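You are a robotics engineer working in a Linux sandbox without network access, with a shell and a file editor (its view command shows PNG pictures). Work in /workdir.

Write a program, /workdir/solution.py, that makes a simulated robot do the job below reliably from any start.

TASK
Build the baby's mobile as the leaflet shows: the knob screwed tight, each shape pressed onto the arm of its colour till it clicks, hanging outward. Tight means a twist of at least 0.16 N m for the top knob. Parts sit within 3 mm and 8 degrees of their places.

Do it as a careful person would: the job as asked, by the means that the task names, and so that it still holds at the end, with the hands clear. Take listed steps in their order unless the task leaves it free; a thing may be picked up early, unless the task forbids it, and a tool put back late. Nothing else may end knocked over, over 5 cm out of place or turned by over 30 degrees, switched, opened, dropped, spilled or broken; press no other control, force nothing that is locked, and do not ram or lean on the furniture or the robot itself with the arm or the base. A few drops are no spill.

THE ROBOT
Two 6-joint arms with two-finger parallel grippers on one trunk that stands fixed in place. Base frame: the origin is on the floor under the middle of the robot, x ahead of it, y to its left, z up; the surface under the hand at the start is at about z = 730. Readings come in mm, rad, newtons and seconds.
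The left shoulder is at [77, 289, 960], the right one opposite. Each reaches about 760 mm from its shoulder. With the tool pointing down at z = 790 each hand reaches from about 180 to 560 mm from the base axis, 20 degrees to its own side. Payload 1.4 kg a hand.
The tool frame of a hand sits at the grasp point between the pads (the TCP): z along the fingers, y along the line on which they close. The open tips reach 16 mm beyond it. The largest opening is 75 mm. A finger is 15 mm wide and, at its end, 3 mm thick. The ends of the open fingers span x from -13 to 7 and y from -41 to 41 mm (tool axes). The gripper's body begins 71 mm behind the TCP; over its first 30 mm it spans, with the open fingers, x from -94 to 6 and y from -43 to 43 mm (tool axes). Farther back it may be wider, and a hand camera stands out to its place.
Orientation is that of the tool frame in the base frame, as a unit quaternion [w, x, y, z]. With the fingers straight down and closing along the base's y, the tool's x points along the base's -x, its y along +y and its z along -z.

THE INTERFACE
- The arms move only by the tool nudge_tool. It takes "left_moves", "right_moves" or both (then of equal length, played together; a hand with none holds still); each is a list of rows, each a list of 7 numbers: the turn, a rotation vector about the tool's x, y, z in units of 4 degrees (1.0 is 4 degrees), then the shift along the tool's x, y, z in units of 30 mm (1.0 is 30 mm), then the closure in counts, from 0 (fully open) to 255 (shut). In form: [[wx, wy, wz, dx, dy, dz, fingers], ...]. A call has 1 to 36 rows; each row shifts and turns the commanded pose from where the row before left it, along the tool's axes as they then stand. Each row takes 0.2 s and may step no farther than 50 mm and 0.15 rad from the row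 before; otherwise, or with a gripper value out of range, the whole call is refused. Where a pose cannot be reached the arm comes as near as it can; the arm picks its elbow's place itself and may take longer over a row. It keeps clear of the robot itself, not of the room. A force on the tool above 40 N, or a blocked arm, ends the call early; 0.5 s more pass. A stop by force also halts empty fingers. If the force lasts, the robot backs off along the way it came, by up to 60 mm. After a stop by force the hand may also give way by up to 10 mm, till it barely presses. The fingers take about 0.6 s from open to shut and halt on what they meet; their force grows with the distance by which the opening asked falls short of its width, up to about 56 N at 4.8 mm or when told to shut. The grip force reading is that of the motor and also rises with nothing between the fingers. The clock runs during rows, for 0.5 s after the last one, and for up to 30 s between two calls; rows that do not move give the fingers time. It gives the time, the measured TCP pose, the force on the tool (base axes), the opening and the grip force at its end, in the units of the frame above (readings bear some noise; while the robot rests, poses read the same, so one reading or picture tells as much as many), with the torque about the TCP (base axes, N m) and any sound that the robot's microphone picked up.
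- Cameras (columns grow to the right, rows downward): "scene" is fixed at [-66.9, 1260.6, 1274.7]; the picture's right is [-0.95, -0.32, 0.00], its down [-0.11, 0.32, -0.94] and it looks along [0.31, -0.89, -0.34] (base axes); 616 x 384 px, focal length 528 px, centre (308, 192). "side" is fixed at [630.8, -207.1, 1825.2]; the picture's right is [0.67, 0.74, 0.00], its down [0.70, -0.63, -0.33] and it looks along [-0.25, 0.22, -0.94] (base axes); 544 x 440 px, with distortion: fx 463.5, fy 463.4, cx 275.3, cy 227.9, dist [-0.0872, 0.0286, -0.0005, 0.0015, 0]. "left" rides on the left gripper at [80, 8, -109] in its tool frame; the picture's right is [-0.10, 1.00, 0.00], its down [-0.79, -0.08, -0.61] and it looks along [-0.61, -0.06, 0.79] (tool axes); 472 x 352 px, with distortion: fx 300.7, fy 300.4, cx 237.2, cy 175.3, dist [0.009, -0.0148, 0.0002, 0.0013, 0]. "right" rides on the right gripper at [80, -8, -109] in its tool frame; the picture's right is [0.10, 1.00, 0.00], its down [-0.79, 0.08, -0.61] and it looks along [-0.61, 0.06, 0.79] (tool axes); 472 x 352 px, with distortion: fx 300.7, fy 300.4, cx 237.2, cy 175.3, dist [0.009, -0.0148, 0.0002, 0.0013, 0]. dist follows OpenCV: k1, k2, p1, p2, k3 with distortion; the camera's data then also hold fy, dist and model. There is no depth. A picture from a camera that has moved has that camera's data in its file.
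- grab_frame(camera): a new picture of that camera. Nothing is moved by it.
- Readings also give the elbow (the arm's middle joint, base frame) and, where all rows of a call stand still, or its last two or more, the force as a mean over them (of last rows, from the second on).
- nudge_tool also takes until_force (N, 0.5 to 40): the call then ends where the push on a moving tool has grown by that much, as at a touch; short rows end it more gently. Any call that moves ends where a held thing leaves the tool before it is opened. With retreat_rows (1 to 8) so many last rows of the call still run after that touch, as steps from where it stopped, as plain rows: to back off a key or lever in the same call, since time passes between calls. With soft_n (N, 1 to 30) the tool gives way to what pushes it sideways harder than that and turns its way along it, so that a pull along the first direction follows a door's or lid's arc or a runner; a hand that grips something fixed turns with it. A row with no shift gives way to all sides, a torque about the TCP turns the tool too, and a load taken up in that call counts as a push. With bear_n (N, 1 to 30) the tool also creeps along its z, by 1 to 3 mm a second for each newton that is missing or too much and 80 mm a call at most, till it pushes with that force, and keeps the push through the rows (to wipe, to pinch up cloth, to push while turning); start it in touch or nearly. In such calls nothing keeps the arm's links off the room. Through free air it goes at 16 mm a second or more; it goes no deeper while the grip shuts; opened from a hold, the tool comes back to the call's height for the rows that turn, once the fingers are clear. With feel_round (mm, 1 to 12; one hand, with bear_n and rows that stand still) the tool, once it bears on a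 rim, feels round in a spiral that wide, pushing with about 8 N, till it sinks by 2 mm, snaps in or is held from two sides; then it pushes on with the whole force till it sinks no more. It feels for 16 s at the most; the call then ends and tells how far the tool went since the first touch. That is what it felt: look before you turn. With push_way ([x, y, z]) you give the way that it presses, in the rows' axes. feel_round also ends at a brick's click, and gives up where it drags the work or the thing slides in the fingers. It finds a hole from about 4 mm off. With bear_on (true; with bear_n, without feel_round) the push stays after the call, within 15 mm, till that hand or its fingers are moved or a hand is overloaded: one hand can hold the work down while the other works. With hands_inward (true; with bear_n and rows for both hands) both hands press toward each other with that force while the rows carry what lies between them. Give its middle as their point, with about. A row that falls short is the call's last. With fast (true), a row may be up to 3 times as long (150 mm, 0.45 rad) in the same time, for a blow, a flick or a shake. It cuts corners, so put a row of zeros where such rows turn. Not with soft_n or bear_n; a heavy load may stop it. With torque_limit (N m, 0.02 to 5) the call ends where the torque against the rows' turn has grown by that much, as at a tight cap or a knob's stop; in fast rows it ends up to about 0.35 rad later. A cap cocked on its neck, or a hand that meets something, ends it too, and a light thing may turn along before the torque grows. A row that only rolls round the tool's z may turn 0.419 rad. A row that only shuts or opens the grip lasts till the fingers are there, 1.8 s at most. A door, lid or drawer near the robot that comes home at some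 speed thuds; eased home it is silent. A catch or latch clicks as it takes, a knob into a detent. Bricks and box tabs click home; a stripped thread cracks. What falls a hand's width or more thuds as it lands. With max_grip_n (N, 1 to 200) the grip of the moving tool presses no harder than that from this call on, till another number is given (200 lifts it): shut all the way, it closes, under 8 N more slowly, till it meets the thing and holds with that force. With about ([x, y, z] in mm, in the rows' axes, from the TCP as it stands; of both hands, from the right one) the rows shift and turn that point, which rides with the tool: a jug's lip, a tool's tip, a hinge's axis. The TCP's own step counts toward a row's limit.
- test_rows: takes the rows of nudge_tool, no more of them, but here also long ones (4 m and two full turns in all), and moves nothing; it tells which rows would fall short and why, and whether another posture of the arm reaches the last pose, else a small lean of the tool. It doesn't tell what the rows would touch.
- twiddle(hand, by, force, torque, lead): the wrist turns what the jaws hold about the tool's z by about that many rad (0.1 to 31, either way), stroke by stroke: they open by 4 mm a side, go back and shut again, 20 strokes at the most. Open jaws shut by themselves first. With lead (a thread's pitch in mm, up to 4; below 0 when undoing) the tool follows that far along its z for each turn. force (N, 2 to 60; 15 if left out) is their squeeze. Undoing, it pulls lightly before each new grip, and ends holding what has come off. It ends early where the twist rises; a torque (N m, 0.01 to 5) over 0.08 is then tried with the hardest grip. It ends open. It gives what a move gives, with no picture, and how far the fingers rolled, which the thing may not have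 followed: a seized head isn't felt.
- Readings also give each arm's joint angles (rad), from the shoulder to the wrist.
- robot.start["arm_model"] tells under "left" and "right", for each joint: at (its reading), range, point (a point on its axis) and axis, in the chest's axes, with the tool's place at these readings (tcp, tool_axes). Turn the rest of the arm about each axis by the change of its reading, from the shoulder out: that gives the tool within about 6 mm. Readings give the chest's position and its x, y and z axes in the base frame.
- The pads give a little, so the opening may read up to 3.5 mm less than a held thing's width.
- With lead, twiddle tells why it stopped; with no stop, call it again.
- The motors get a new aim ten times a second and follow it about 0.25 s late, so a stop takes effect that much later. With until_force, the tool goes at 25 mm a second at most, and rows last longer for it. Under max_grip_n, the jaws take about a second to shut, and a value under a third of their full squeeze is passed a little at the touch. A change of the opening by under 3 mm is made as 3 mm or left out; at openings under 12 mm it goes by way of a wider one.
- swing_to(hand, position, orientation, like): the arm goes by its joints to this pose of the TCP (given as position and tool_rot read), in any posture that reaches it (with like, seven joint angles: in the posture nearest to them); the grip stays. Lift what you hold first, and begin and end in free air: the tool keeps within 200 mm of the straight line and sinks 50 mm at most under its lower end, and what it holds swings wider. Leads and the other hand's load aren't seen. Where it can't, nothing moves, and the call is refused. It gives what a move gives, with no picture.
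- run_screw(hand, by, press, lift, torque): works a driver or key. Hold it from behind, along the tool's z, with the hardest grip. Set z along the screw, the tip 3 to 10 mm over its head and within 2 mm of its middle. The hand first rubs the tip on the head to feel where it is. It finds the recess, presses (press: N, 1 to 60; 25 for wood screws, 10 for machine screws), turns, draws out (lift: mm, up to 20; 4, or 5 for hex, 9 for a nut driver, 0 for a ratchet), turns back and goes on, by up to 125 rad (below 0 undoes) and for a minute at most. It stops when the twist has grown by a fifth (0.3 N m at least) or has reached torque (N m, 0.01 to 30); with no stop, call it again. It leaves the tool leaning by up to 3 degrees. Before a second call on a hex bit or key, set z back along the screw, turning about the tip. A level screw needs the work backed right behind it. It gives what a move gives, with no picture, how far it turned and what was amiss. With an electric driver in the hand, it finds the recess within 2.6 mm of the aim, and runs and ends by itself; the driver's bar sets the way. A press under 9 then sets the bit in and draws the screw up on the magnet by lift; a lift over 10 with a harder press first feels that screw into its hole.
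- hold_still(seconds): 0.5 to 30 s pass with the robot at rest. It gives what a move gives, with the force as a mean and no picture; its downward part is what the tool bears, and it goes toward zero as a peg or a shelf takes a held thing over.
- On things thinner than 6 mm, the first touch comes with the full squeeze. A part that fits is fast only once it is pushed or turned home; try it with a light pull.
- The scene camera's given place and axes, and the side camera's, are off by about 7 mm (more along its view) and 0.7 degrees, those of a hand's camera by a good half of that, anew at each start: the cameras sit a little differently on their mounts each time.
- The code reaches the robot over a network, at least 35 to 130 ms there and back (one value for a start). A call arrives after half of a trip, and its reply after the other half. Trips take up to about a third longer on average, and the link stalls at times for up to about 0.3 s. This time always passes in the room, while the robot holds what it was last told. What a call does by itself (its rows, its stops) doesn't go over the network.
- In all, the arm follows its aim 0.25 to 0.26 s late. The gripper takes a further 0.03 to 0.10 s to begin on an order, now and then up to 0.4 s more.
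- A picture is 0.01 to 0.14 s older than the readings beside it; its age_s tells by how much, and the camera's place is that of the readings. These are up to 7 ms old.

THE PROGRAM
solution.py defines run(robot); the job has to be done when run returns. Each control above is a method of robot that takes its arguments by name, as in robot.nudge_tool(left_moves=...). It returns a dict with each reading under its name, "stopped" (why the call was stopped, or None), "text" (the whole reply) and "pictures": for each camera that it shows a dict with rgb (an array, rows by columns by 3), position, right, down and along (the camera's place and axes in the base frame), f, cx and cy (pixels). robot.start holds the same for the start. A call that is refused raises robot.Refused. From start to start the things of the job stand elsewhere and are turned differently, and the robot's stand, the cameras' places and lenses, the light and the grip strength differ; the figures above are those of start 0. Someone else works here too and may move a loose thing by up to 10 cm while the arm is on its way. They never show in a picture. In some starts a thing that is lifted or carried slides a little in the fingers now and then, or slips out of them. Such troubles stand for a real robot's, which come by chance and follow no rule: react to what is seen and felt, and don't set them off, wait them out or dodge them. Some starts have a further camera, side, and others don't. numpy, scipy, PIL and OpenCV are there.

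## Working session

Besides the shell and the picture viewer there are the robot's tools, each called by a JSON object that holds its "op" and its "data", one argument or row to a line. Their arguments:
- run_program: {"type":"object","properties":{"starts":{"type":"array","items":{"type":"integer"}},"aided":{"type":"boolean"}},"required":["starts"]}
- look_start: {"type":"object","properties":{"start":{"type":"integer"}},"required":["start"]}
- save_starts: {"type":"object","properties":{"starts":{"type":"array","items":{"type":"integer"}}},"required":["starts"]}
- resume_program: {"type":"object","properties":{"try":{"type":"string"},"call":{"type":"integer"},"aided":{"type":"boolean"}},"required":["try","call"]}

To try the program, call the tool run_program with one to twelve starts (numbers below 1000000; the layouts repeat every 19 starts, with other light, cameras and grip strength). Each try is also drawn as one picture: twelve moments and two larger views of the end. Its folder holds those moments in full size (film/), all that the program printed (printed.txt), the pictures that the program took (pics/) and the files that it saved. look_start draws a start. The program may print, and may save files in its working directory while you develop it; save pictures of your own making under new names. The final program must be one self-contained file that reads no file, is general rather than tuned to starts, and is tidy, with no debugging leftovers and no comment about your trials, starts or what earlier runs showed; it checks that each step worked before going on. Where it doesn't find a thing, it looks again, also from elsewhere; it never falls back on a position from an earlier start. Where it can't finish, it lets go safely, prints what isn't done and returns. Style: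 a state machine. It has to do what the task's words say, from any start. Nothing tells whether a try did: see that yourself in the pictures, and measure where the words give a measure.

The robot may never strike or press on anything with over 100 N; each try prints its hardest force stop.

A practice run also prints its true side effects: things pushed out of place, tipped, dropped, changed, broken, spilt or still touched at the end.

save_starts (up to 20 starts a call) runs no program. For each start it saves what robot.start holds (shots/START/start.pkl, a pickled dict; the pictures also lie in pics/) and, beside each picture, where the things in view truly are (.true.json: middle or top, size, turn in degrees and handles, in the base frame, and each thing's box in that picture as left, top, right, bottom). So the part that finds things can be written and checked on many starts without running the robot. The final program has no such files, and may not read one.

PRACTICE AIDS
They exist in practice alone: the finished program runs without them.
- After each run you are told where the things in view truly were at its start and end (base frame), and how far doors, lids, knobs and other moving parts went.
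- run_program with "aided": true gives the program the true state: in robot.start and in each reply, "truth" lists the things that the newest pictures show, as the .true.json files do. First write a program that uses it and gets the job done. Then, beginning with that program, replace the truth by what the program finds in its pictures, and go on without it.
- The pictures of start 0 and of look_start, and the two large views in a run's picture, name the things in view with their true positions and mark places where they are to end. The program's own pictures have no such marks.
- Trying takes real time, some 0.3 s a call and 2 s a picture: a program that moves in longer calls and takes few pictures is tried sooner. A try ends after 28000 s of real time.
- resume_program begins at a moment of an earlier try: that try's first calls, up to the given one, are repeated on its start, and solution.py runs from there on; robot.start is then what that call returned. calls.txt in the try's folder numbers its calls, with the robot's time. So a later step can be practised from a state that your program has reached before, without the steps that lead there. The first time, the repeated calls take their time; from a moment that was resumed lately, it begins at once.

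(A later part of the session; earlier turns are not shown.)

{"op": "run_program", "data": {
  "starts": [124,125,126,127,128,129,130,131,132,133],
  "aided": false
}}

```text
start 124: the program ran to its end; ended at 1773 s after 912 calls; force stops 0; side effects: none; picture: runs/059_start124/film.png
truly, at the start (base frame, mm): weighted foot middle [473.0, -91.0, 760.0], turned 161.0 degrees; mobile mast middle [316.0, -58.0, 749.0], turned 104.0 degrees; hub disc middle [582.0, 153.0, 743.0], turned 19.0 degrees; yellow and blue arm middle [482.0, 310.0, 748.0], turned -94.0 degrees; pink and teal arm middle [296.0, 299.0, 748.0], turned 88.0 degrees; orange and purple arm middle [412.0, 229.0, 748.0], turned 88.0 degrees; top knob middle [589.0, 338.0, 751.0], turned 52.0 degrees; yellow hanging star middle [565.0, -243.0, 741.0], turned 18.0 degrees; blue hanging cloud middle [362.0, -445.0, 799.0], turned -2.0 degrees; pink hanging heart middle [289.0, -468.0, 744.0], turned 103.0 degrees; teal hanging fish middle [492.0, -450.0, 800.0], turned -2.0 degrees; orange hanging sun middle [365.0, -514.0, 745.0], turned 156.0 degrees; purple hanging moon middle [565.0, -366.0, 755.0], turned 3.0 degrees; green project board middle [416.0, -61.0, 782.0], turned -92.0 degrees
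truly, at the end (base frame, mm): weighted foot middle [311.0, 53.0, 760.0], turned 150.0 degrees; mobile mast middle [311.0, 53.0, 856.0], turned 85.0 degrees; hub disc middle [311.0, 52.0, 915.0], turned -35.0 degrees; yellow and blue arm middle [311.0, 53.0, 928.0], turned 85.0 degrees; pink and teal arm middle [311.0, 52.0, 938.0], turned 144.0 degrees; orange and purple arm middle [310.0, 53.0, 948.0], turned -156.0 degrees; top knob middle [311.0, 53.0, 961.0], turned -33.0 degrees; yellow hanging star middle [322.0, 164.0, 897.0], turned 81.0 degrees; blue hanging cloud middle [300.0, -59.0, 903.0], turned 83.0 degrees; pink hanging heart middle [220.0, 118.0, 907.0], turned 143.0 degrees; teal hanging fish middle [401.0, -14.0, 913.0], turned 141.0 degrees; orange hanging sun middle [208.0, 7.0, 915.0], turned -157.0 degrees; purple hanging moon middle [415.0, 92.0, 915.0], turned -158.0 degrees
pick (moon): the fingers are 0 mm apart, not 20
pick (star): it hasn't come up with the hand
pick (star): it hasn't come up with the hand
The mobile is built.

start 125: the program ran to its end; ended at 1794 s after 923 calls; force stops 0; side effects: none; picture: runs/059_start125/film.png
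truly, at the start (base frame, mm): weighted foot middle [500.0, -75.0, 760.0], turned 154.0 degrees; mobile mast middle [316.0, 54.0, 749.0], turned 110.0 degrees; hub disc middle [624.0, 433.0, 734.0], turned 86.0 degrees; yellow and blue arm middle [465.0, 345.0, 748.0], turned -90.0 degrees; pink and teal arm middle [335.0, 345.0, 748.0], turned -90.0 degrees; orange and purple arm middle [400.0, 345.0, 748.0], turned 90.0 degrees; top knob middle [616.0, 316.0, 742.0], turned -164.0 degrees; yellow hanging star middle [616.0, -203.0, 740.0], turned -163.0 degrees; blue hanging cloud middle [378.0, -330.0, 799.0], turned 0.0 degrees; pink hanging heart middle [304.0, -379.0, 745.0], turned 41.0 degrees; teal hanging fish middle [508.0, -330.0, 800.0], turned 0.0 degrees; orange hanging sun middle [280.0, -277.0, 745.0], turned -120.0 degrees; purple hanging moon middle [441.0, -398.0, 755.0], turned -119.0 degrees; green project board middle [416.0, 55.0, 782.0], turned -90.0 degrees
truly, at the end (base frame, mm): weighted foot middle [302.0, 52.0, 760.0], turned -40.0 degrees; mobile mast middle [302.0, 52.0, 856.0], turned -104.0 degrees; hub disc middle [302.0, 53.0, 915.0], turned 134.0 degrees; yellow and blue arm middle [302.0, 52.0, 928.0], turned -106.0 degrees; pink and teal arm middle [302.0, 52.0, 938.0], turned -46.0 degrees; orange and purple arm middle [302.0, 52.0, 948.0], turned 14.0 degrees; top knob middle [302.0, 52.0, 961.0], turned -96.0 degrees; yellow hanging star middle [270.0, -56.0, 897.0], turned -107.0 degrees; blue hanging cloud middle [333.0, 159.0, 903.0], turned -108.0 degrees; pink hanging heart middle [379.0, -29.0, 907.0], turned -49.0 degrees; teal hanging fish middle [224.0, 133.0, 913.0], turned -49.0 degrees; orange hanging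 sun middle [410.0, 79.0, 915.0], turned 12.0 degrees; purple hanging moon middle [192.0, 30.0, 915.0], turned 12.0 degrees
The mobile is built.

start 126: the program ran to its end; ended at 1758 s after 920 calls; force stops 0; side effects: none; picture: runs/059_start126/film.png
truly, at the start (base frame, mm): weighted foot middle [375.0, -227.0, 760.0], turned -86.0 degrees; mobile mast middle [275.0, -135.0, 749.0], turned 90.0 degrees; hub disc middle [533.0, 3.0, 743.0], turned 113.0 degrees; yellow and blue arm middle [425.0, 155.0, 748.0], turned -90.0 degrees; pink and teal arm middle [269.0, 177.0, 748.0], turned -89.0 degrees; orange and purple arm middle [360.0, 155.0, 748.0], turned 90.0 degrees; top knob middle [481.0, 151.0, 751.0], turned -43.0 degrees; yellow hanging star middle [520.0, -215.0, 745.0], turned 98.0 degrees; blue hanging cloud middle [335.0, -520.0, 799.0], turned 0.0 degrees; pink hanging heart middle [263.0, -469.0, 744.0], turned 133.0 degrees; teal hanging fish middle [465.0, -520.0, 800.0], turned 0.0 degrees; orange hanging sun middle [315.0, -349.0, 745.0], turned 109.0 degrees; purple hanging moon middle [425.0, -432.0, 755.0], turned 178.0 degrees; toddler t-shirt middle [508.0, 488.0, 765.0], its own corners (two of the hem, then the upper outer ends) [[415.0, 464.0, 734.0], [508.0, 458.0, 731.0], [584.0, 423.0, 733.0], [476.0, 583.0, 731.0]], the middle of its top edge [599.0, 529.0, 739.0], 22% lying open; green project board middle [375.0, -135.0, 782.0], turned -90.0 degrees
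truly, at the end (base frame, mm): weighted foot middle [365.0, -45.0, 760.0], turned -57.0 degrees; mobile mast middle [365.0, -45.0, 856.0], turned 178.0 degrees; hub disc middle [364.0, -45.0, 915.0], turned -62.0 degrees; yellow and blue arm middle [364.0, -45.0, 928.0], turned 178.0 degrees; pink and teal arm middle [364.0, -45.0, 938.0], turned -122.0 degrees; orange and purple arm middle [364.0, -45.0, 948.0], turned -63.0 degrees; top knob middle [365.0, -45.0, 961.0], turned 99.0 degrees; yellow hanging star middle [252.0, -40.0, 897.0], turned 175.0 degrees; blue hanging cloud middle [476.0, -49.0, 903.0], turned 177.0 degrees; pink hanging heart middle [304.0, -139.0, 907.0], turned -124.0 degrees; teal hanging fish middle [425.0, 49.0, 913.0], turned -123.0 degrees; orange hanging sun middle [415.0, -145.0, 915.0], turned -65.0 degrees; purple hanging moon middle [318.0, 57.0, 915.0], turned -62.0 degrees; toddler t-shirt middle [508.0, 488.0, 765.0], its own corners (two of the hem, then the upper outer ends) [[415.0, 464.0, 734.0], [508.0, 458.0, 731.0], [584.0, 423.0, 733.0], [476.0, 583.0, 731.0]], the middle of its top edge [599.0, 529.0, 739.0], 22% lying open; green project board middle [375.0, -135.0, 782.0], turned -90.0 degrees
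carry (sun): the left hand was stopped: stopped in row 5 (left hand): the held thing left the tool; the commanded pose is now the measured one
The mobile is built.

start 127: the program ran to its end; ended at 1708 s after 833 calls; force stops 0; side effects: none; picture: runs/059_start127/film.png
truly, at the start (base frame, mm): weighted foot middle [476.0, 2.0, 760.0], turned -75.0 degrees; mobile mast middle [275.0, 15.0, 749.0], turned 117.0 degrees; hub disc middle [514.0, 302.0, 743.0], turned -123.0 degrees; yellow and blue arm middle [425.0, 305.0, 748.0], turned -90.0 degrees; pink and teal arm middle [292.0, 289.0, 748.0], turned 92.0 degrees; orange and purple arm middle [360.0, 305.0, 748.0], turned 90.0 degrees; top knob middle [573.0, 376.0, 742.0], turned -78.0 degrees; yellow hanging star middle [531.0, -163.0, 743.0], turned -15.0 degrees; blue hanging cloud middle [335.0, -370.0, 799.0], turned 0.0 degrees; pink hanging heart middle [249.0, -204.0, 744.0], turned -118.0 degrees; teal hanging fish middle [465.0, -370.0, 800.0], turned 0.0 degrees; orange hanging sun middle [316.0, -292.0, 745.0], turned -112.0 degrees; purple hanging moon middle [557.0, -309.0, 753.0], turned 0.0 degrees; green project board middle [375.0, 15.0, 782.0], turned -90.0 degrees; baby mobile leaflet middle [716.0, 59.0, 863.0], turned -91.0 degrees
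truly, at the end (base frame, mm): weighted foot middle [372.0, 88.0, 760.0], turned -68.0 degrees; mobile mast middle [372.0, 88.0, 856.0], turned 168.0 degrees; hub disc middle [372.0, 88.0, 915.0], turned -132.0 degrees; yellow and blue arm middle [372.0, 88.0, 928.0], turned 168.0 degrees; pink and teal arm middle [372.0, 88.0, 938.0], turned -133.0 degrees; orange and purple arm middle [372.0, 88.0, 948.0], turned -73.0 degrees; top knob middle [372.0, 88.0, 961.0], turned -78.0 degrees; yellow hanging star middle [263.0, 112.0, 897.0], turned 167.0 degrees; blue hanging cloud middle [481.0, 64.0, 903.0], turned 166.0 degrees; pink hanging heart middle [296.0, 6.0, 907.0], turned -134.0 degrees; teal hanging fish middle [448.0, 170.0, 913.0], turned -136.0 degrees; orange hanging sun middle [405.0, -19.0, 915.0], turned -72.0 degrees; purple hanging moon middle [344.0, 197.0, 915.0], turned -74.0 degrees
The mobile is built.

start 128: the program ran to its end; ended at 1750 s after 873 calls; force stops 0; side effects: none; picture: runs/059_start128/film.png
truly, at the start (base frame, mm): weighted foot middle [392.0, -76.0, 760.0], turned -33.0 degrees; mobile mast middle [275.0, 11.0, 749.0], turned 94.0 degrees; hub disc middle [636.0, 357.0, 734.0], turned -129.0 degrees; yellow and blue arm middle [425.0, 301.0, 748.0], turned -90.0 degrees; pink and teal arm middle [295.0, 301.0, 748.0], turned -90.0 degrees; orange and purple arm middle [360.0, 301.0, 748.0], turned 90.0 degrees; top knob middle [521.0, 79.0, 751.0], turned 29.0 degrees; yellow hanging star middle [524.0, -329.0, 740.0], turned -153.0 degrees; blue hanging cloud middle [335.0, -374.0, 799.0], turned 0.0 degrees; pink hanging heart middle [268.0, -320.0, 744.0], turned 128.0 degrees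; teal hanging fish middle [465.0, -374.0, 800.0], turned 0.0 degrees; orange hanging sun middle [262.0, -413.0, 745.0], turned 11.0 degrees; purple hanging moon middle [513.0, -136.0, 755.0], turned 100.0 degrees; green project board middle [375.0, 11.0, 782.0], turned -90.0 degrees
truly, at the end (base frame, mm): weighted foot middle [300.0, 52.0, 760.0], turned 87.0 degrees; mobile mast middle [300.0, 52.0, 856.0], turned -157.0 degrees; hub disc middle [299.0, 52.0, 915.0], turned -99.0 degrees; yellow and blue arm middle [299.0, 52.0, 928.0], turned -159.0 degrees; pink and teal arm middle [300.0, 52.0, 938.0], turned -99.0 degrees; orange and purple arm middle [299.0, 52.0, 948.0], turned -39.0 degrees; top knob middle [300.0, 52.0, 961.0], turned 58.0 degrees; yellow hanging star middle [195.0, 11.0, 897.0], turned -160.0 degrees; blue hanging cloud middle [404.0, 93.0, 903.0], turned -161.0 degrees; pink hanging heart middle [282.0, -59.0, 907.0], turned -102.0 degrees; teal hanging fish middle [317.0, 162.0, 913.0], turned -101.0 degrees; orange hanging sun middle [387.0, -18.0, 915.0], turned -37.0 degrees; purple hanging moon middle [216.0, 127.0, 915.0], turned -42.0 degrees
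hang_on (star): it doesn't sit in the hand as it should
The mobile is built.

start 129: the program ran to its end; ended at 1757 s after 879 calls; force stops 0; side effects: none; picture: runs/059_start129/film.png
truly, at the start (base frame, mm): weighted foot middle [475.0, 24.0, 760.0], turned 87.0 degrees; mobile mast middle [320.0, 87.0, 749.0], turned 104.0 degrees; hub disc middle [738.0, 360.0, 734.0], turned -4.0 degrees; yellow and blue arm middle [468.0, 378.0, 748.0], turned -90.0 degrees; pink and teal arm middle [325.0, 460.0, 748.0], turned 79.0 degrees; orange and purple arm middle [403.0, 378.0, 748.0], turned 90.0 degrees; top knob middle [470.0, 189.0, 751.0], turned 61.0 degrees; yellow hanging star middle [489.0, -167.0, 745.0], turned 93.0 degrees; blue hanging cloud middle [383.0, -297.0, 799.0], turned 0.0 degrees; pink hanging heart middle [303.0, -128.0, 744.0], turned -104.0 degrees; teal hanging fish middle [513.0, -297.0, 800.0], turned 0.0 degrees; orange hanging sun middle [315.0, -178.0, 745.0], turned -172.0 degrees; purple hanging moon middle [575.0, -359.0, 755.0], turned -50.0 degrees; green project board middle [420.0, 88.0, 782.0], turned -90.0 degrees
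truly, at the end (base frame, mm): weighted foot middle [318.0, 93.0, 760.0], turned 150.0 degrees; mobile mast middle [318.0, 93.0, 856.0], turned 145.0 degrees; hub disc middle [318.0, 93.0, 915.0], turned 23.0 degrees; yellow and blue arm middle [318.0, 93.0, 928.0], turned -97.0 degrees; pink and teal arm middle [318.0, 93.0, 938.0], turned -37.0 degrees; orange and purple arm middle [318.0, 93.0, 948.0], turned 23.0 degrees; top knob middle [318.0, 93.0, 961.0], turned 118.0 degrees; yellow hanging star middle [304.0, -18.0, 897.0], turned -101.0 degrees; blue hanging cloud middle [332.0, 204.0, 903.0], turned -99.0 degrees; pink hanging heart middle [407.0, 25.0, 907.0], turned -39.0 degrees; teal hanging fish middle [229.0, 161.0, 913.0], turned -40.0 degrees; orange hanging sun middle [421.0, 136.0, 915.0], turned 21.0 degrees; purple hanging moon middle [213.0, 54.0, 915.0], turned 21.0 degrees
The mobile is built.

start 130: the program ran to its end; ended at 1893 s after 928 calls; force stops 0; side effects: none; picture: runs/059_start130/film.png
truly, at the start (base frame, mm): weighted foot middle [419.0, -164.0, 760.0], turned -115.0 degrees; mobile mast middle [271.0, -89.0, 749.0], turned 104.0 degrees; hub disc middle [522.0, -28.0, 743.0], turned 176.0 degrees; yellow and blue arm middle [504.0, 327.0, 748.0], turned 30.0 degrees; pink and teal arm middle [287.0, 202.0, 748.0], turned -89.0 degrees; orange and purple arm middle [352.0, 291.0, 748.0], turned 85.0 degrees; top knob middle [425.0, 54.0, 751.0], turned 16.0 degrees; yellow hanging star middle [427.0, -528.0, 745.0], turned 3.0 degrees; blue hanging cloud middle [338.0, -473.0, 799.0], turned 1.0 degrees; pink hanging heart middle [234.0, -262.0, 745.0], turned -128.0 degrees;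 teal hanging fish middle [468.0, -471.0, 800.0], turned 1.0 degrees; orange hanging sun middle [280.0, -452.0, 745.0], turned 43.0 degrees; purple hanging moon middle [493.0, -364.0, 755.0], turned 111.0 degrees; green project board middle [371.0, -87.0, 782.0], turned -89.0 degrees; baby mobile leaflet middle [689.0, -32.0, 863.0], turned -87.0 degrees
truly, at the end (base frame, mm): weighted foot middle [358.0, 34.0, 760.0], turned -55.0 degrees; mobile mast middle [358.0, 34.0, 856.0], turned 0.0 degrees; hub disc middle [358.0, 34.0, 915.0], turned -121.0 degrees; yellow and blue arm middle [358.0, 35.0, 928.0], turned 0.0 degrees; pink and teal arm middle [358.0, 34.0, 938.0], turned 59.0 degrees; orange and purple arm middle [358.0, 35.0, 948.0], turned 119.0 degrees; top knob middle [358.0, 35.0, 961.0], turned 57.0 degrees; yellow hanging star middle [470.0, 34.0, 897.0], turned -1.0 degrees; blue hanging cloud middle [246.0, 35.0, 903.0], turned -3.0 degrees; pink hanging heart middle [416.0, 130.0, 907.0], turned 57.0 degrees; teal hanging fish middle [300.0, -61.0, 913.0], turned 57.0 degrees; orange hanging sun middle [304.0, 133.0, 915.0], turned 117.0 degrees; purple hanging moon middle [407.0, -66.0, 915.0], turned 117.0 degrees; toddler t-shirt middle [508.0, 538.0, 765.0], its own corners (two of the hem, then the upper outer ends) [[415.0, 514.0, 734.0], [508.0, 508.0, 731.0], [584.0, 473.0, 733.0], [476.0, 633.0, 731.0]], the middle of its top edge [599.0, 579.0, 739.0], 22% lying open; green project board middle [371.0, -87.0, 782.0], turned -89.0 degrees
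carry (heart): it doesn't sit in the hand as it should
The mobile is built.

start 131: the program ran to its end; ended at 1873 s after 952 calls; force stops 0; side effects: none; picture: runs/059_start131/film.png
truly, at the start (base frame, mm): weighted foot middle [478.0, -80.0, 760.0], turned 46.0 degrees; mobile mast middle [325.0, 15.0, 749.0], turned 103.0 degrees; hub disc middle [548.0, 52.0, 743.0], turned 94.0 degrees; yellow and blue arm middle [623.0, 383.0, 739.0], turned -87.0 degrees; pink and teal arm middle [324.0, 328.0, 748.0], turned -73.0 degrees; orange and purple arm middle [410.0, 305.0, 748.0], turned 90.0 degrees; top knob middle [492.0, 293.0, 751.0], turned 50.0 degrees; yellow hanging star middle [582.0, -369.0, 745.0], turned 97.0 degrees; blue hanging cloud middle [385.0, -370.0, 799.0], turned 0.0 degrees; pink hanging heart middle [285.0, -387.0, 742.0], turned 180.0 degrees; teal hanging fish middle [515.0, -371.0, 800.0], turned 0.0 degrees; orange hanging sun middle [314.0, -277.0, 745.0], turned -72.0 degrees; purple hanging moon middle [481.0, 134.0, 755.0], turned 5.0 degrees; green project board middle [425.0, 15.0, 782.0], turned -90.0 degrees
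truly, at the end (base frame, mm): weighted foot middle [319.0, 27.0, 760.0], turned -126.0 degrees; mobile mast middle [319.0, 27.0, 856.0], turned -71.0 degrees; hub disc middle [320.0, 27.0, 915.0], turned -133.0 degrees; yellow and blue arm middle [320.0, 26.0, 928.0], turned -72.0 degrees; pink and teal arm middle [320.0, 27.0, 938.0], turned -14.0 degrees; orange and purple arm middle [319.0, 27.0, 948.0], turned 48.0 degrees; top knob middle [319.0, 27.0, 961.0], turned 154.0 degrees; yellow hanging star middle [354.0, -80.0, 897.0], turned -72.0 degrees; blue hanging cloud middle [286.0, 133.0, 903.0], turned -72.0 degrees; pink hanging heart middle [428.0, -1.0, 907.0], turned -17.0 degrees; teal hanging fish middle [211.0, 54.0, 913.0], turned -17.0 degrees; orange hanging sun middle [395.0, 109.0, 915.0], turned 46.0 degrees; purple hanging moon middle [240.0, -52.0, 915.0], turned 47.0 degrees
The mobile is built.

start 132: the program ran to its end; ended at 2113 s after 1076 calls; force stops 0; side effects: none; picture: runs/059_start132/film.png
truly, at the start (base frame, mm): weighted foot middle [508.0, 52.0, 760.0], turned -90.0 degrees; mobile mast middle [368.0, 52.0, 749.0], turned 100.0 degrees; hub disc middle [693.0, 323.0, 734.0], turned -159.0 degrees; yellow and blue arm middle [519.0, 342.0, 748.0], turned -90.0 degrees; pink and teal arm middle [378.0, 330.0, 748.0], turned 87.0 degrees; orange and purple arm middle [458.0, 280.0, 748.0], turned -92.0 degrees; top knob middle [561.0, 156.0, 751.0], turned 144.0 degrees; yellow hanging star middle [628.0, -58.0, 740.0], turned 135.0 degrees; blue hanging cloud middle [427.0, -333.0, 799.0], turned 0.0 degrees; pink hanging heart middle [351.0, -121.0, 744.0], turned -156.0 degrees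; teal hanging fish middle [557.0, -334.0, 800.0], turned 0.0 degrees; orange hanging sun middle [365.0, -224.0, 745.0], turned 42.0 degrees; purple hanging moon middle [653.0, -214.0, 750.0], turned 0.0 degrees; green project board middle [468.0, 52.0, 782.0], turned -90.0 degrees
truly, at the end (base frame, mm): weighted foot middle [355.0, 106.0, 760.0], turned -155.0 degrees; mobile mast middle [355.0, 106.0, 856.0], turned 141.0 degrees; hub disc middle [355.0, 106.0, 915.0], turned 20.0 degrees; yellow and blue arm middle [355.0, 106.0, 928.0], turned 20.0 degrees; pink and teal arm middle [355.0, 106.0, 938.0], turned 79.0 degrees; orange and purple arm middle [355.0, 106.0, 948.0], turned 139.0 degrees; top knob middle [355.0, 106.0, 961.0], turned -24.0 degrees; yellow hanging star middle [460.0, 144.0, 897.0], turned 20.0 degrees; blue hanging cloud middle [250.0, 67.0, 903.0], turned 21.0 degrees; pink hanging heart middle [376.0, 216.0, 907.0], turned 75.0 degrees; teal hanging fish middle [333.0, -4.0, 913.0], turned 77.0 degrees; orange hanging sun middle [270.0, 179.0, 915.0], turned 138.0 degrees; purple hanging moon middle [436.0, 29.0, 915.0], turned 139.0 degrees
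slide_on (disc): it doesn't go onto its seat
The mobile is built.

start 133: the program ran to its end; ended at 1984 s after 994 calls; force stops 0; side effects: none; picture: runs/059_start133/film.png
truly, at the start (base frame, mm): weighted foot middle [526.0, -32.0, 760.0], turned 119.0 degrees; mobile mast middle [321.0, 73.0, 749.0], turned 115.0 degrees; hub disc middle [568.0, 287.0, 743.0], turned 164.0 degrees; yellow and blue arm middle [479.0, 359.0, 748.0], turned -92.0 degrees; pink and teal arm middle [354.0, 442.0, 748.0], turned 92.0 degrees; orange and purple arm middle [414.0, 360.0, 748.0], turned 88.0 degrees; top knob middle [543.0, 172.0, 751.0], turned -19.0 degrees; yellow hanging star middle [555.0, -188.0, 745.0], turned -141.0 degrees; blue hanging cloud middle [370.0, -313.0, 799.0], turned -2.0 degrees; pink hanging heart middle [280.0, -216.0, 744.0], turned 178.0 degrees; teal hanging fish middle [500.0, -318.0, 800.0], turned -2.0 degrees; orange hanging sun middle [285.0, -321.0, 745.0], turned -6.0 degrees; purple hanging moon middle [419.0, -409.0, 752.0], turned -92.0 degrees; green project board middle [421.0, 70.0, 782.0], turned -92.0 degrees
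truly, at the end (base frame, mm): weighted foot middle [316.0, 46.0, 760.0], turned -73.0 degrees; mobile mast middle [316.0, 46.0, 856.0], turned -18.0 degrees; hub disc middle [316.0, 46.0, 915.0], turned -139.0 degrees; yellow and blue arm middle [316.0, 46.0, 928.0], turned -139.0 degrees; pink and teal arm middle [316.0, 46.0, 938.0], turned -79.0 degrees; orange and purple arm middle [316.0, 46.0, 948.0], turned -19.0 degrees; top knob middle [316.0, 46.0, 961.0], turned 22.0 degrees; yellow hanging star middle [231.0, -27.0, 897.0], turned -143.0 degrees; blue hanging cloud middle [401.0, 119.0, 903.0], turned -141.0 degrees; pink hanging heart middle [336.0, -64.0, 907.0], turned -82.0 degrees; teal hanging fish middle [295.0, 156.0, 913.0], turned -81.0 degrees; orange hanging sun middle [421.0, 9.0, 915.0], turned -20.0 degrees; purple hanging moon middle [212.0, 89.0, 915.0], turned -21.0 degrees
slide_on (mast): out of the left hand's reach
pick (yellow/blue arm): the yellow/blue arm isn't where it was
pick (heart): the right hand was stopped: row 2 (row 2: the arm would meet the robot's body; short by 3.0 mm and 0.017 rad)
The mobile is built.
```

```bash
cd /workdir; ls runs/059_start124; cat > /tmp/chk.py <<'EOF'
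import numpy as np
# true end poses as reported: (x, y, z, yaw) for foot, mast, disc, 3 arms, knob, star, cloud, heart, fish, sun, moon
D={124:"311 53 760 150;311 53 856 85;311 52 915 -35;311 53 928 85;311 52 938 144;310 53 948 -156;311 53 961 -33;322 164 897 81;300 -59 903 83;220 118 907 143;401 -14 913 141;208 7 915 -157;415 92 915 -158",
125:"302 52 760 -40;302 52 856 -104;302 53 915 134;302 52 928 -106;302 52 938 -46;302 52 948 14;302 52 961 -96;270 -56 897 -107;333 159 903 -108;379 -29 907 -49;224 133 913 -49;410 79 915 12;192 30 915 12",
126:"365 -45 760 -57;365 -45 856 178;364 -45 915 -62;364 -45 928 178;364 -45 938 -122;364 -45 948 -63;365 -45 961 99;252 -40 897 175;476 -49 903 177;304 -139 907 -124;425 49 913 -123;415 -145 915 -65;318 57 915 -62",
127:"372 88 760 -68;372 88 856 168;372 88 915 -132;372 88 928 168;372 88 938 -133;372 88 948 -73;372 88 961 -78;263 112 897 167;481 64 903 166;296 6 907 -134;448 170 913 -136;405 -19 915 -72;344 197 915 -74",
128:"300 52 760 87;300 52 856 -157;299 52 915 -99;299 52 928 -159;300 52 938 -99;299 52 948 -39;300 52 961 58;195 11 897 -160;404 93 903 -161;282 -59 907 -102;317 162 913 -101;387 -18 915 -37;216 127 915 -42",
129:"318 93 760 150;318 93 856 145;318 93 915 23;318 93 928 -97;318 93 938 -37;318 93 948 23;318 93 961 118;304 -18 897 -101;332 204 903 -99;407 25 907 -39;229 161 913 -40;421 136 915 21;213 54 915 21",
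130:"358 34 760 -55;358 34 856 0;358 34 915 -121;358 35 928 0;358 34 938 59;358 35 948 119;358 35 961 57;470 34 897 -1;246 35 903 -3;416 130 907 57;300 -61 913 57;304 133 915 117;407 -66 915 117",
131:"319 27 760 -126;319 27 856 -71;320 27 915 -133;320 26 928 -72;320 27 938 -14;319 27 948 48;319 27 961 154;354 -80 897 -72;286 133 903 -72;428 -1 907 -17;211 54 913 -17;395 109 915 46;240 -52 915 47",
132:"355 106 760 -155;355 106 856 141;355 106 915 20;355 106 928 20;355 106 938 79;355 106 948 139;355 106 961 -24;460 144 897 20;250 67 903 21;376 216 907 75;333 -4 913 77;270 179 915 138;436 29 915 139",
133:"316 46 760 -73;316 46 856 -18;316 46 915 -139;316 46 928 -139;316 46 938 -79;316 46 948 -19;316 46 961 22;231 -27 897 -143;401 119 903 -141;336 -64 907 -82;295 156 913 -81;421 9 915 -20;212 89 915 -21"}
H=np.array([760,856,915,928,938,948,961,897,903,907,913,915,915]);w=lambda d,m:(d+m/2)%m-m/2
for s,t in D.items():
    P=np.array([r.split() for r in t.split(';')],float)
    off=np.linalg.norm(P[1:7,:2]-P[0,:2],axis=1).max()
    hexes=abs(w(P[1:6,3]-P[[0,1,1,1,1],3],60)).max()
    sh=abs(w(P[7:,3]-P[[3,3,4,4,5,5],3],360)).max()
    a=np.radians(P[[3,3,4,4,5,5],3]);d=P[7:,:2]-P[[3,3,4,4,5,5],:2]
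    along=d[:,0]*np.cos(a)+d[:,1]*np.sin(a)
    print(s,'dz %.0f'%abs(P[:,2]-H).max(),'off axis %.1f'%off,'hex yaw %.0f'%hexes,'shape yaw %.0f'%sh,'along',along.round())
EOF
python3 /tmp/chk.py; python3 - <<'EOF'
from PIL import Image, ImageDraw
import glob
W=Image.new('RGB',(1600,1000*3//4))
ims=[]
for s in range(124,134):
    f=sorted(glob.glob(f'/workdir/runs/059_start{s}/film/*'))[-1]
    im=Image.open(f).convert('RGB').resize((400,250));ImageDraw.Draw(im).text((5,5),str(s),fill='yellow');ims.append(im)
for k,im in enumerate(ims): W.paste(im,(k%4*400,k//4*250))
W.save('/workdir/v/ends059.png')
EOF
cp solution.py /tmp/final_059.py; ./mkfinal.py; cmp solution.py /tmp/final_059.py && echo same; python3 dev/unused.py
```

```text
calls.txt
film
film.png
pics
printed.txt
solution.py
124 dz 0 off axis 1.0 hex yaw 5 shape yaw 4 along [ 112. -113.  112. -112.  112. -112.]
125 dz 0 off axis 1.0 hex yaw 4 shape yaw 3 along [ 113. -111.  112. -112.  111. -112.]
126 dz 0 off axis 1.0 hex yaw 5 shape yaw 3 along [ 112. -112.  112. -112.  112. -112.]
127 dz 0 off axis 0.0 hex yaw 4 shape yaw 3 along [ 112. -112.  112. -112.  112. -112.]
128 dz 0 off axis 1.0 hex yaw 4 shape yaw 3 along [ 112. -113.  112. -111.  112. -112.]
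129 dz 0 off axis 0.0 hex yaw 5 shape yaw 4 along [ 112. -112.  112. -112.  112. -112.]
130 dz 0 off axis 1.0 hex yaw 5 shape yaw 3 along [ 112. -112.  112. -111.  112. -112.]
131 dz 0 off axis 1.4 hex yaw 5 shape yaw 3 along [ 111. -112.  112. -112.  112. -112.]
132 dz 0 off axis 0.0 hex yaw 4 shape yaw 4 along [ 112. -112.  112. -112.  112. -112.]
133 dz 0 off axis 0.0 hex yaw 5 shape yaw 4 along [ 112. -112.  112. -112.  111. -112.]
2818 lines; 0 over 130; False
same
unused: []
undefined: set()
```

View /workdir/v/ends059.png

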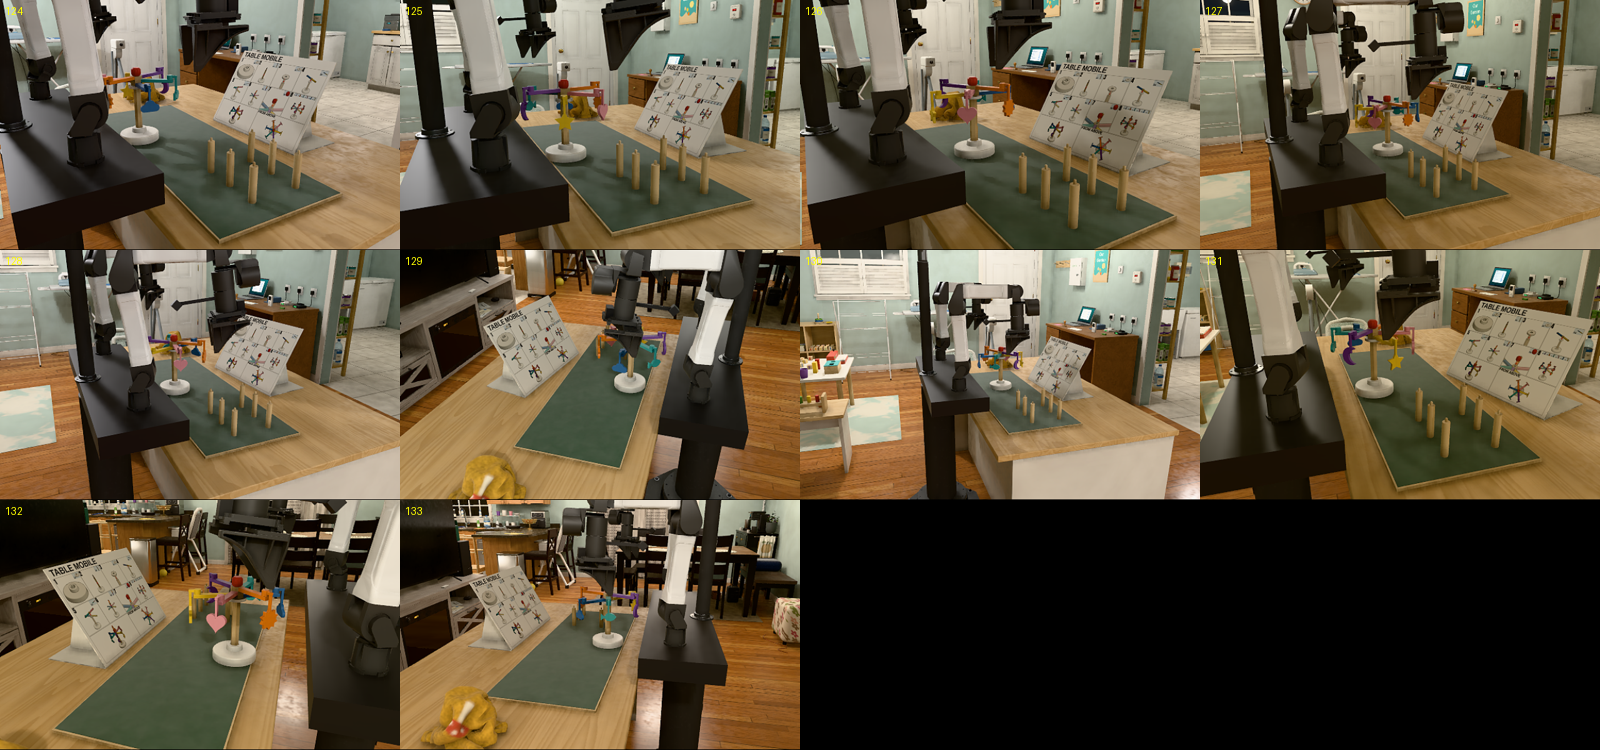

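View /workdir/runs/059_start126/film.png

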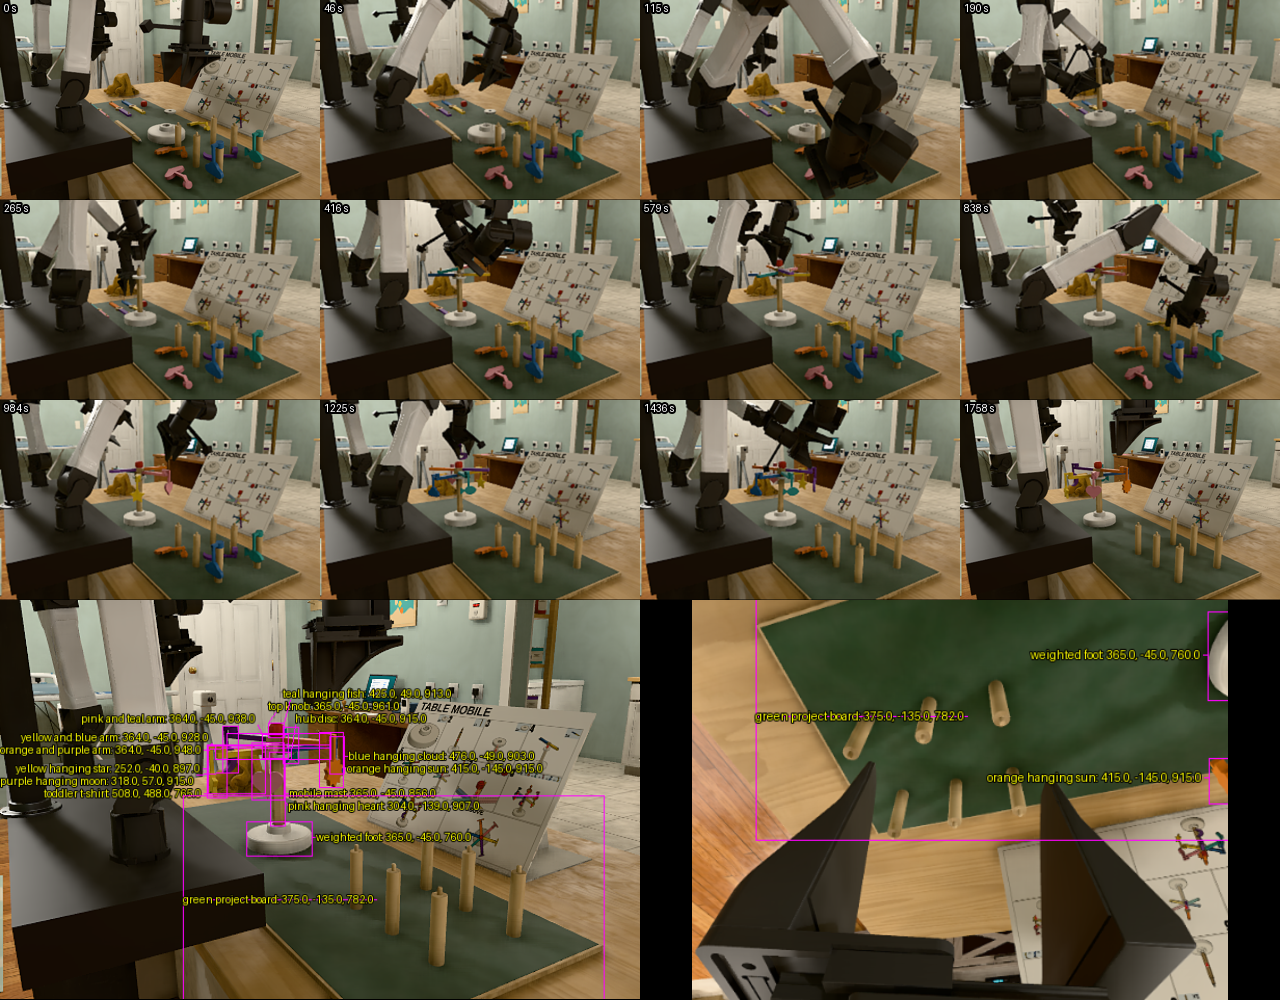

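```bash
cd /workdir; grep -nE "open\(['\"]|pickle|truth|TODO|debug|layout|earlier run|imwrite|np\.save|time\.sleep" solution.py; echo "--- prints"; grep -n "print(" solution.py; echo "--- comments"; grep -nE "#" solution.py | grep -v -- "-----" | cut -c1-170; cp solution.py /workdir/dev/final_059.py
```

```text
--- prints
2189:            print(f"{self.state.name.lower()} ({self.part}): {trouble}")
2811:        print("Not done: " + ", ".join(undone) if undone else "The mobile is built.")
--- comments
21:# Poses
105:# The arms
113:STIFFNESS = np.array([300.0, 300.0, 300.0, 24.0, 24.0, 10.0])  # N m for each rad
114:# The elbow stops short of its full stretch, where the force reading is of no use.
185:# Meshes: a solid is a pair (vertices, triangles)
326:# The things
337:# The arms from the lowest to the highest, each with its colours toward +x and -x, and its yaw in degrees.
398:# Sections through a finger from its root to its tip: z, the x of its back and front, the y of its inside and outside.
419:# What is known: a Kalman filter over the things' poses and the arms' errors
441:        self.hints = {name: [] for name in PARTS}  # where a part that isn't known may be
442:        self.sure = set()  # the parts that have had a close look since they were last moved
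443:        self.proven = set()  # the parts that have shown so clearly that nothing else can have been taken for them
628:# Seeing
630:# Hue in degrees, saturation and least brightness of each colour; a later entry overrides an earlier one.
636:FELT = np.array([52, 71, 42])  # its colour once a camera is balanced
637:LAST_ROW = 262  # farther down, a hand's camera sees little but its own gripper
638:SWELL = 0.3  # pixels
639:FINEST = 110.0  # from nearer than this, a picture shows more detail than the models have
641:PROOF, ODDNESS = 3.5, 0.3  # the merit that only a true match has, and what an odd way of lying takes off it
642:WOBBLE = adjoint(shift(z=15)) @ spread(0.15, 0.1, 0.7, 1.0) @ adjoint(shift(z=15)).T  # of the mast in its socket
780:                # Blur swells or shrinks the whole silhouette alike, which must not be taken for a change of distance.
1213:# The least and the most that each kind of part shows of its main colour, in square mm.
1219:# Keeping clear
1222:LEVERS = np.array([700, 700, 520, 320, 260, 170])  # how far a joint may move any point of the arm, for each rad
1225:BODY_MARGIN, BODY_HEADROOM = 8.0, 10.0  # how much farther than the fingers the gripper's body stays from things and ground
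1270:CAMERA_BALL = np.array([70.0, 0, -116, 42])  # the robot keeps this much room between its camera and itself
1404:# Grasps
1406:# A pinch is a frame with its y along the fingers' line. Only with a firm one can a part be put on its seat. Its skew
1407:# tells how far the part lies toward the tip of one finger.
1410:FINGER_PLAY = 5.0  # how far each finger stands off a thing before and after it is gripped
1411:# Where on the pads the pinched point may lie (x and z in the tool frame), and a cost.
1456:    # At the very end of the arm's reach, the disc can also be pinched short of its middle.
1493:        # A lean toward the camera's side brings the wrist near the thread's axis, which allows long strokes.
1499:# Where the parts go
1505:# A part's pose on its parent, and how far above that it first meets the guide and is clear of all.
1589:# Choosing a hand and a grasp
1592:BACK_OFF = 45.0  # how far along its fingers a hand comes in to a grasp, and leaves it
1595:SWAYS = [spin(axis, degrees) for axis in (AHEAD, LEFT) for degrees in (-6, 6)]  # what the hand may have to follow
1597:STROKE_STEP = 7.5  # degrees
1598:PAD = np.array([-1.0, 0, 8])  # the middle of the pads in the tool frame
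1769:        # A turn that suits its neighbours too is safe from a few degrees of error.
1802:# Moving
1804:# How far each joint trails its command while it moves, and how far it stands off it on average.
1809:ROW_GRAIN = np.array([0.1] * 3 + [0.01 * DEGREE] * 3)  # the robot rounds each row to this
1810:VIEW_RISE = -17  # degrees by which a camera looks past its target, so that the fingers don't hide it
1844:        self.astray = True  # whether the robot's command may differ from the one kept here
2079:# Looking round
2081:# Where the left hand's camera stands and what it looks at; the right hand's views are the mirror image.
2136:# The job
2138:PATIENCE = 9  # how many setbacks are borne for one part
2140:TIGHT = 0.33  # N m: the reading that proves the knob tight; about 0.1 of it is the wrist's own friction
2141:WEDGED = 20.0  # N: open fingers that feel more than this have run against something
2142:EMPTY = 1.5  # fingers that are closer than this hold nothing
2143:HOVER = 3.5  # how far over its guide a part is aligned
2144:MAST_PLAY = 1.6  # degrees by which the mast can lean in its socket
2147:LONG_STROKE = 200  # degrees
2193:    # -- Taking stock
2353:    # -- Picking, carrying and laying down
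2478:    # -- Putting parts on their seats
2654:    # -- Turning the knob, and with it the mobile
2760:    # -- Ending
```

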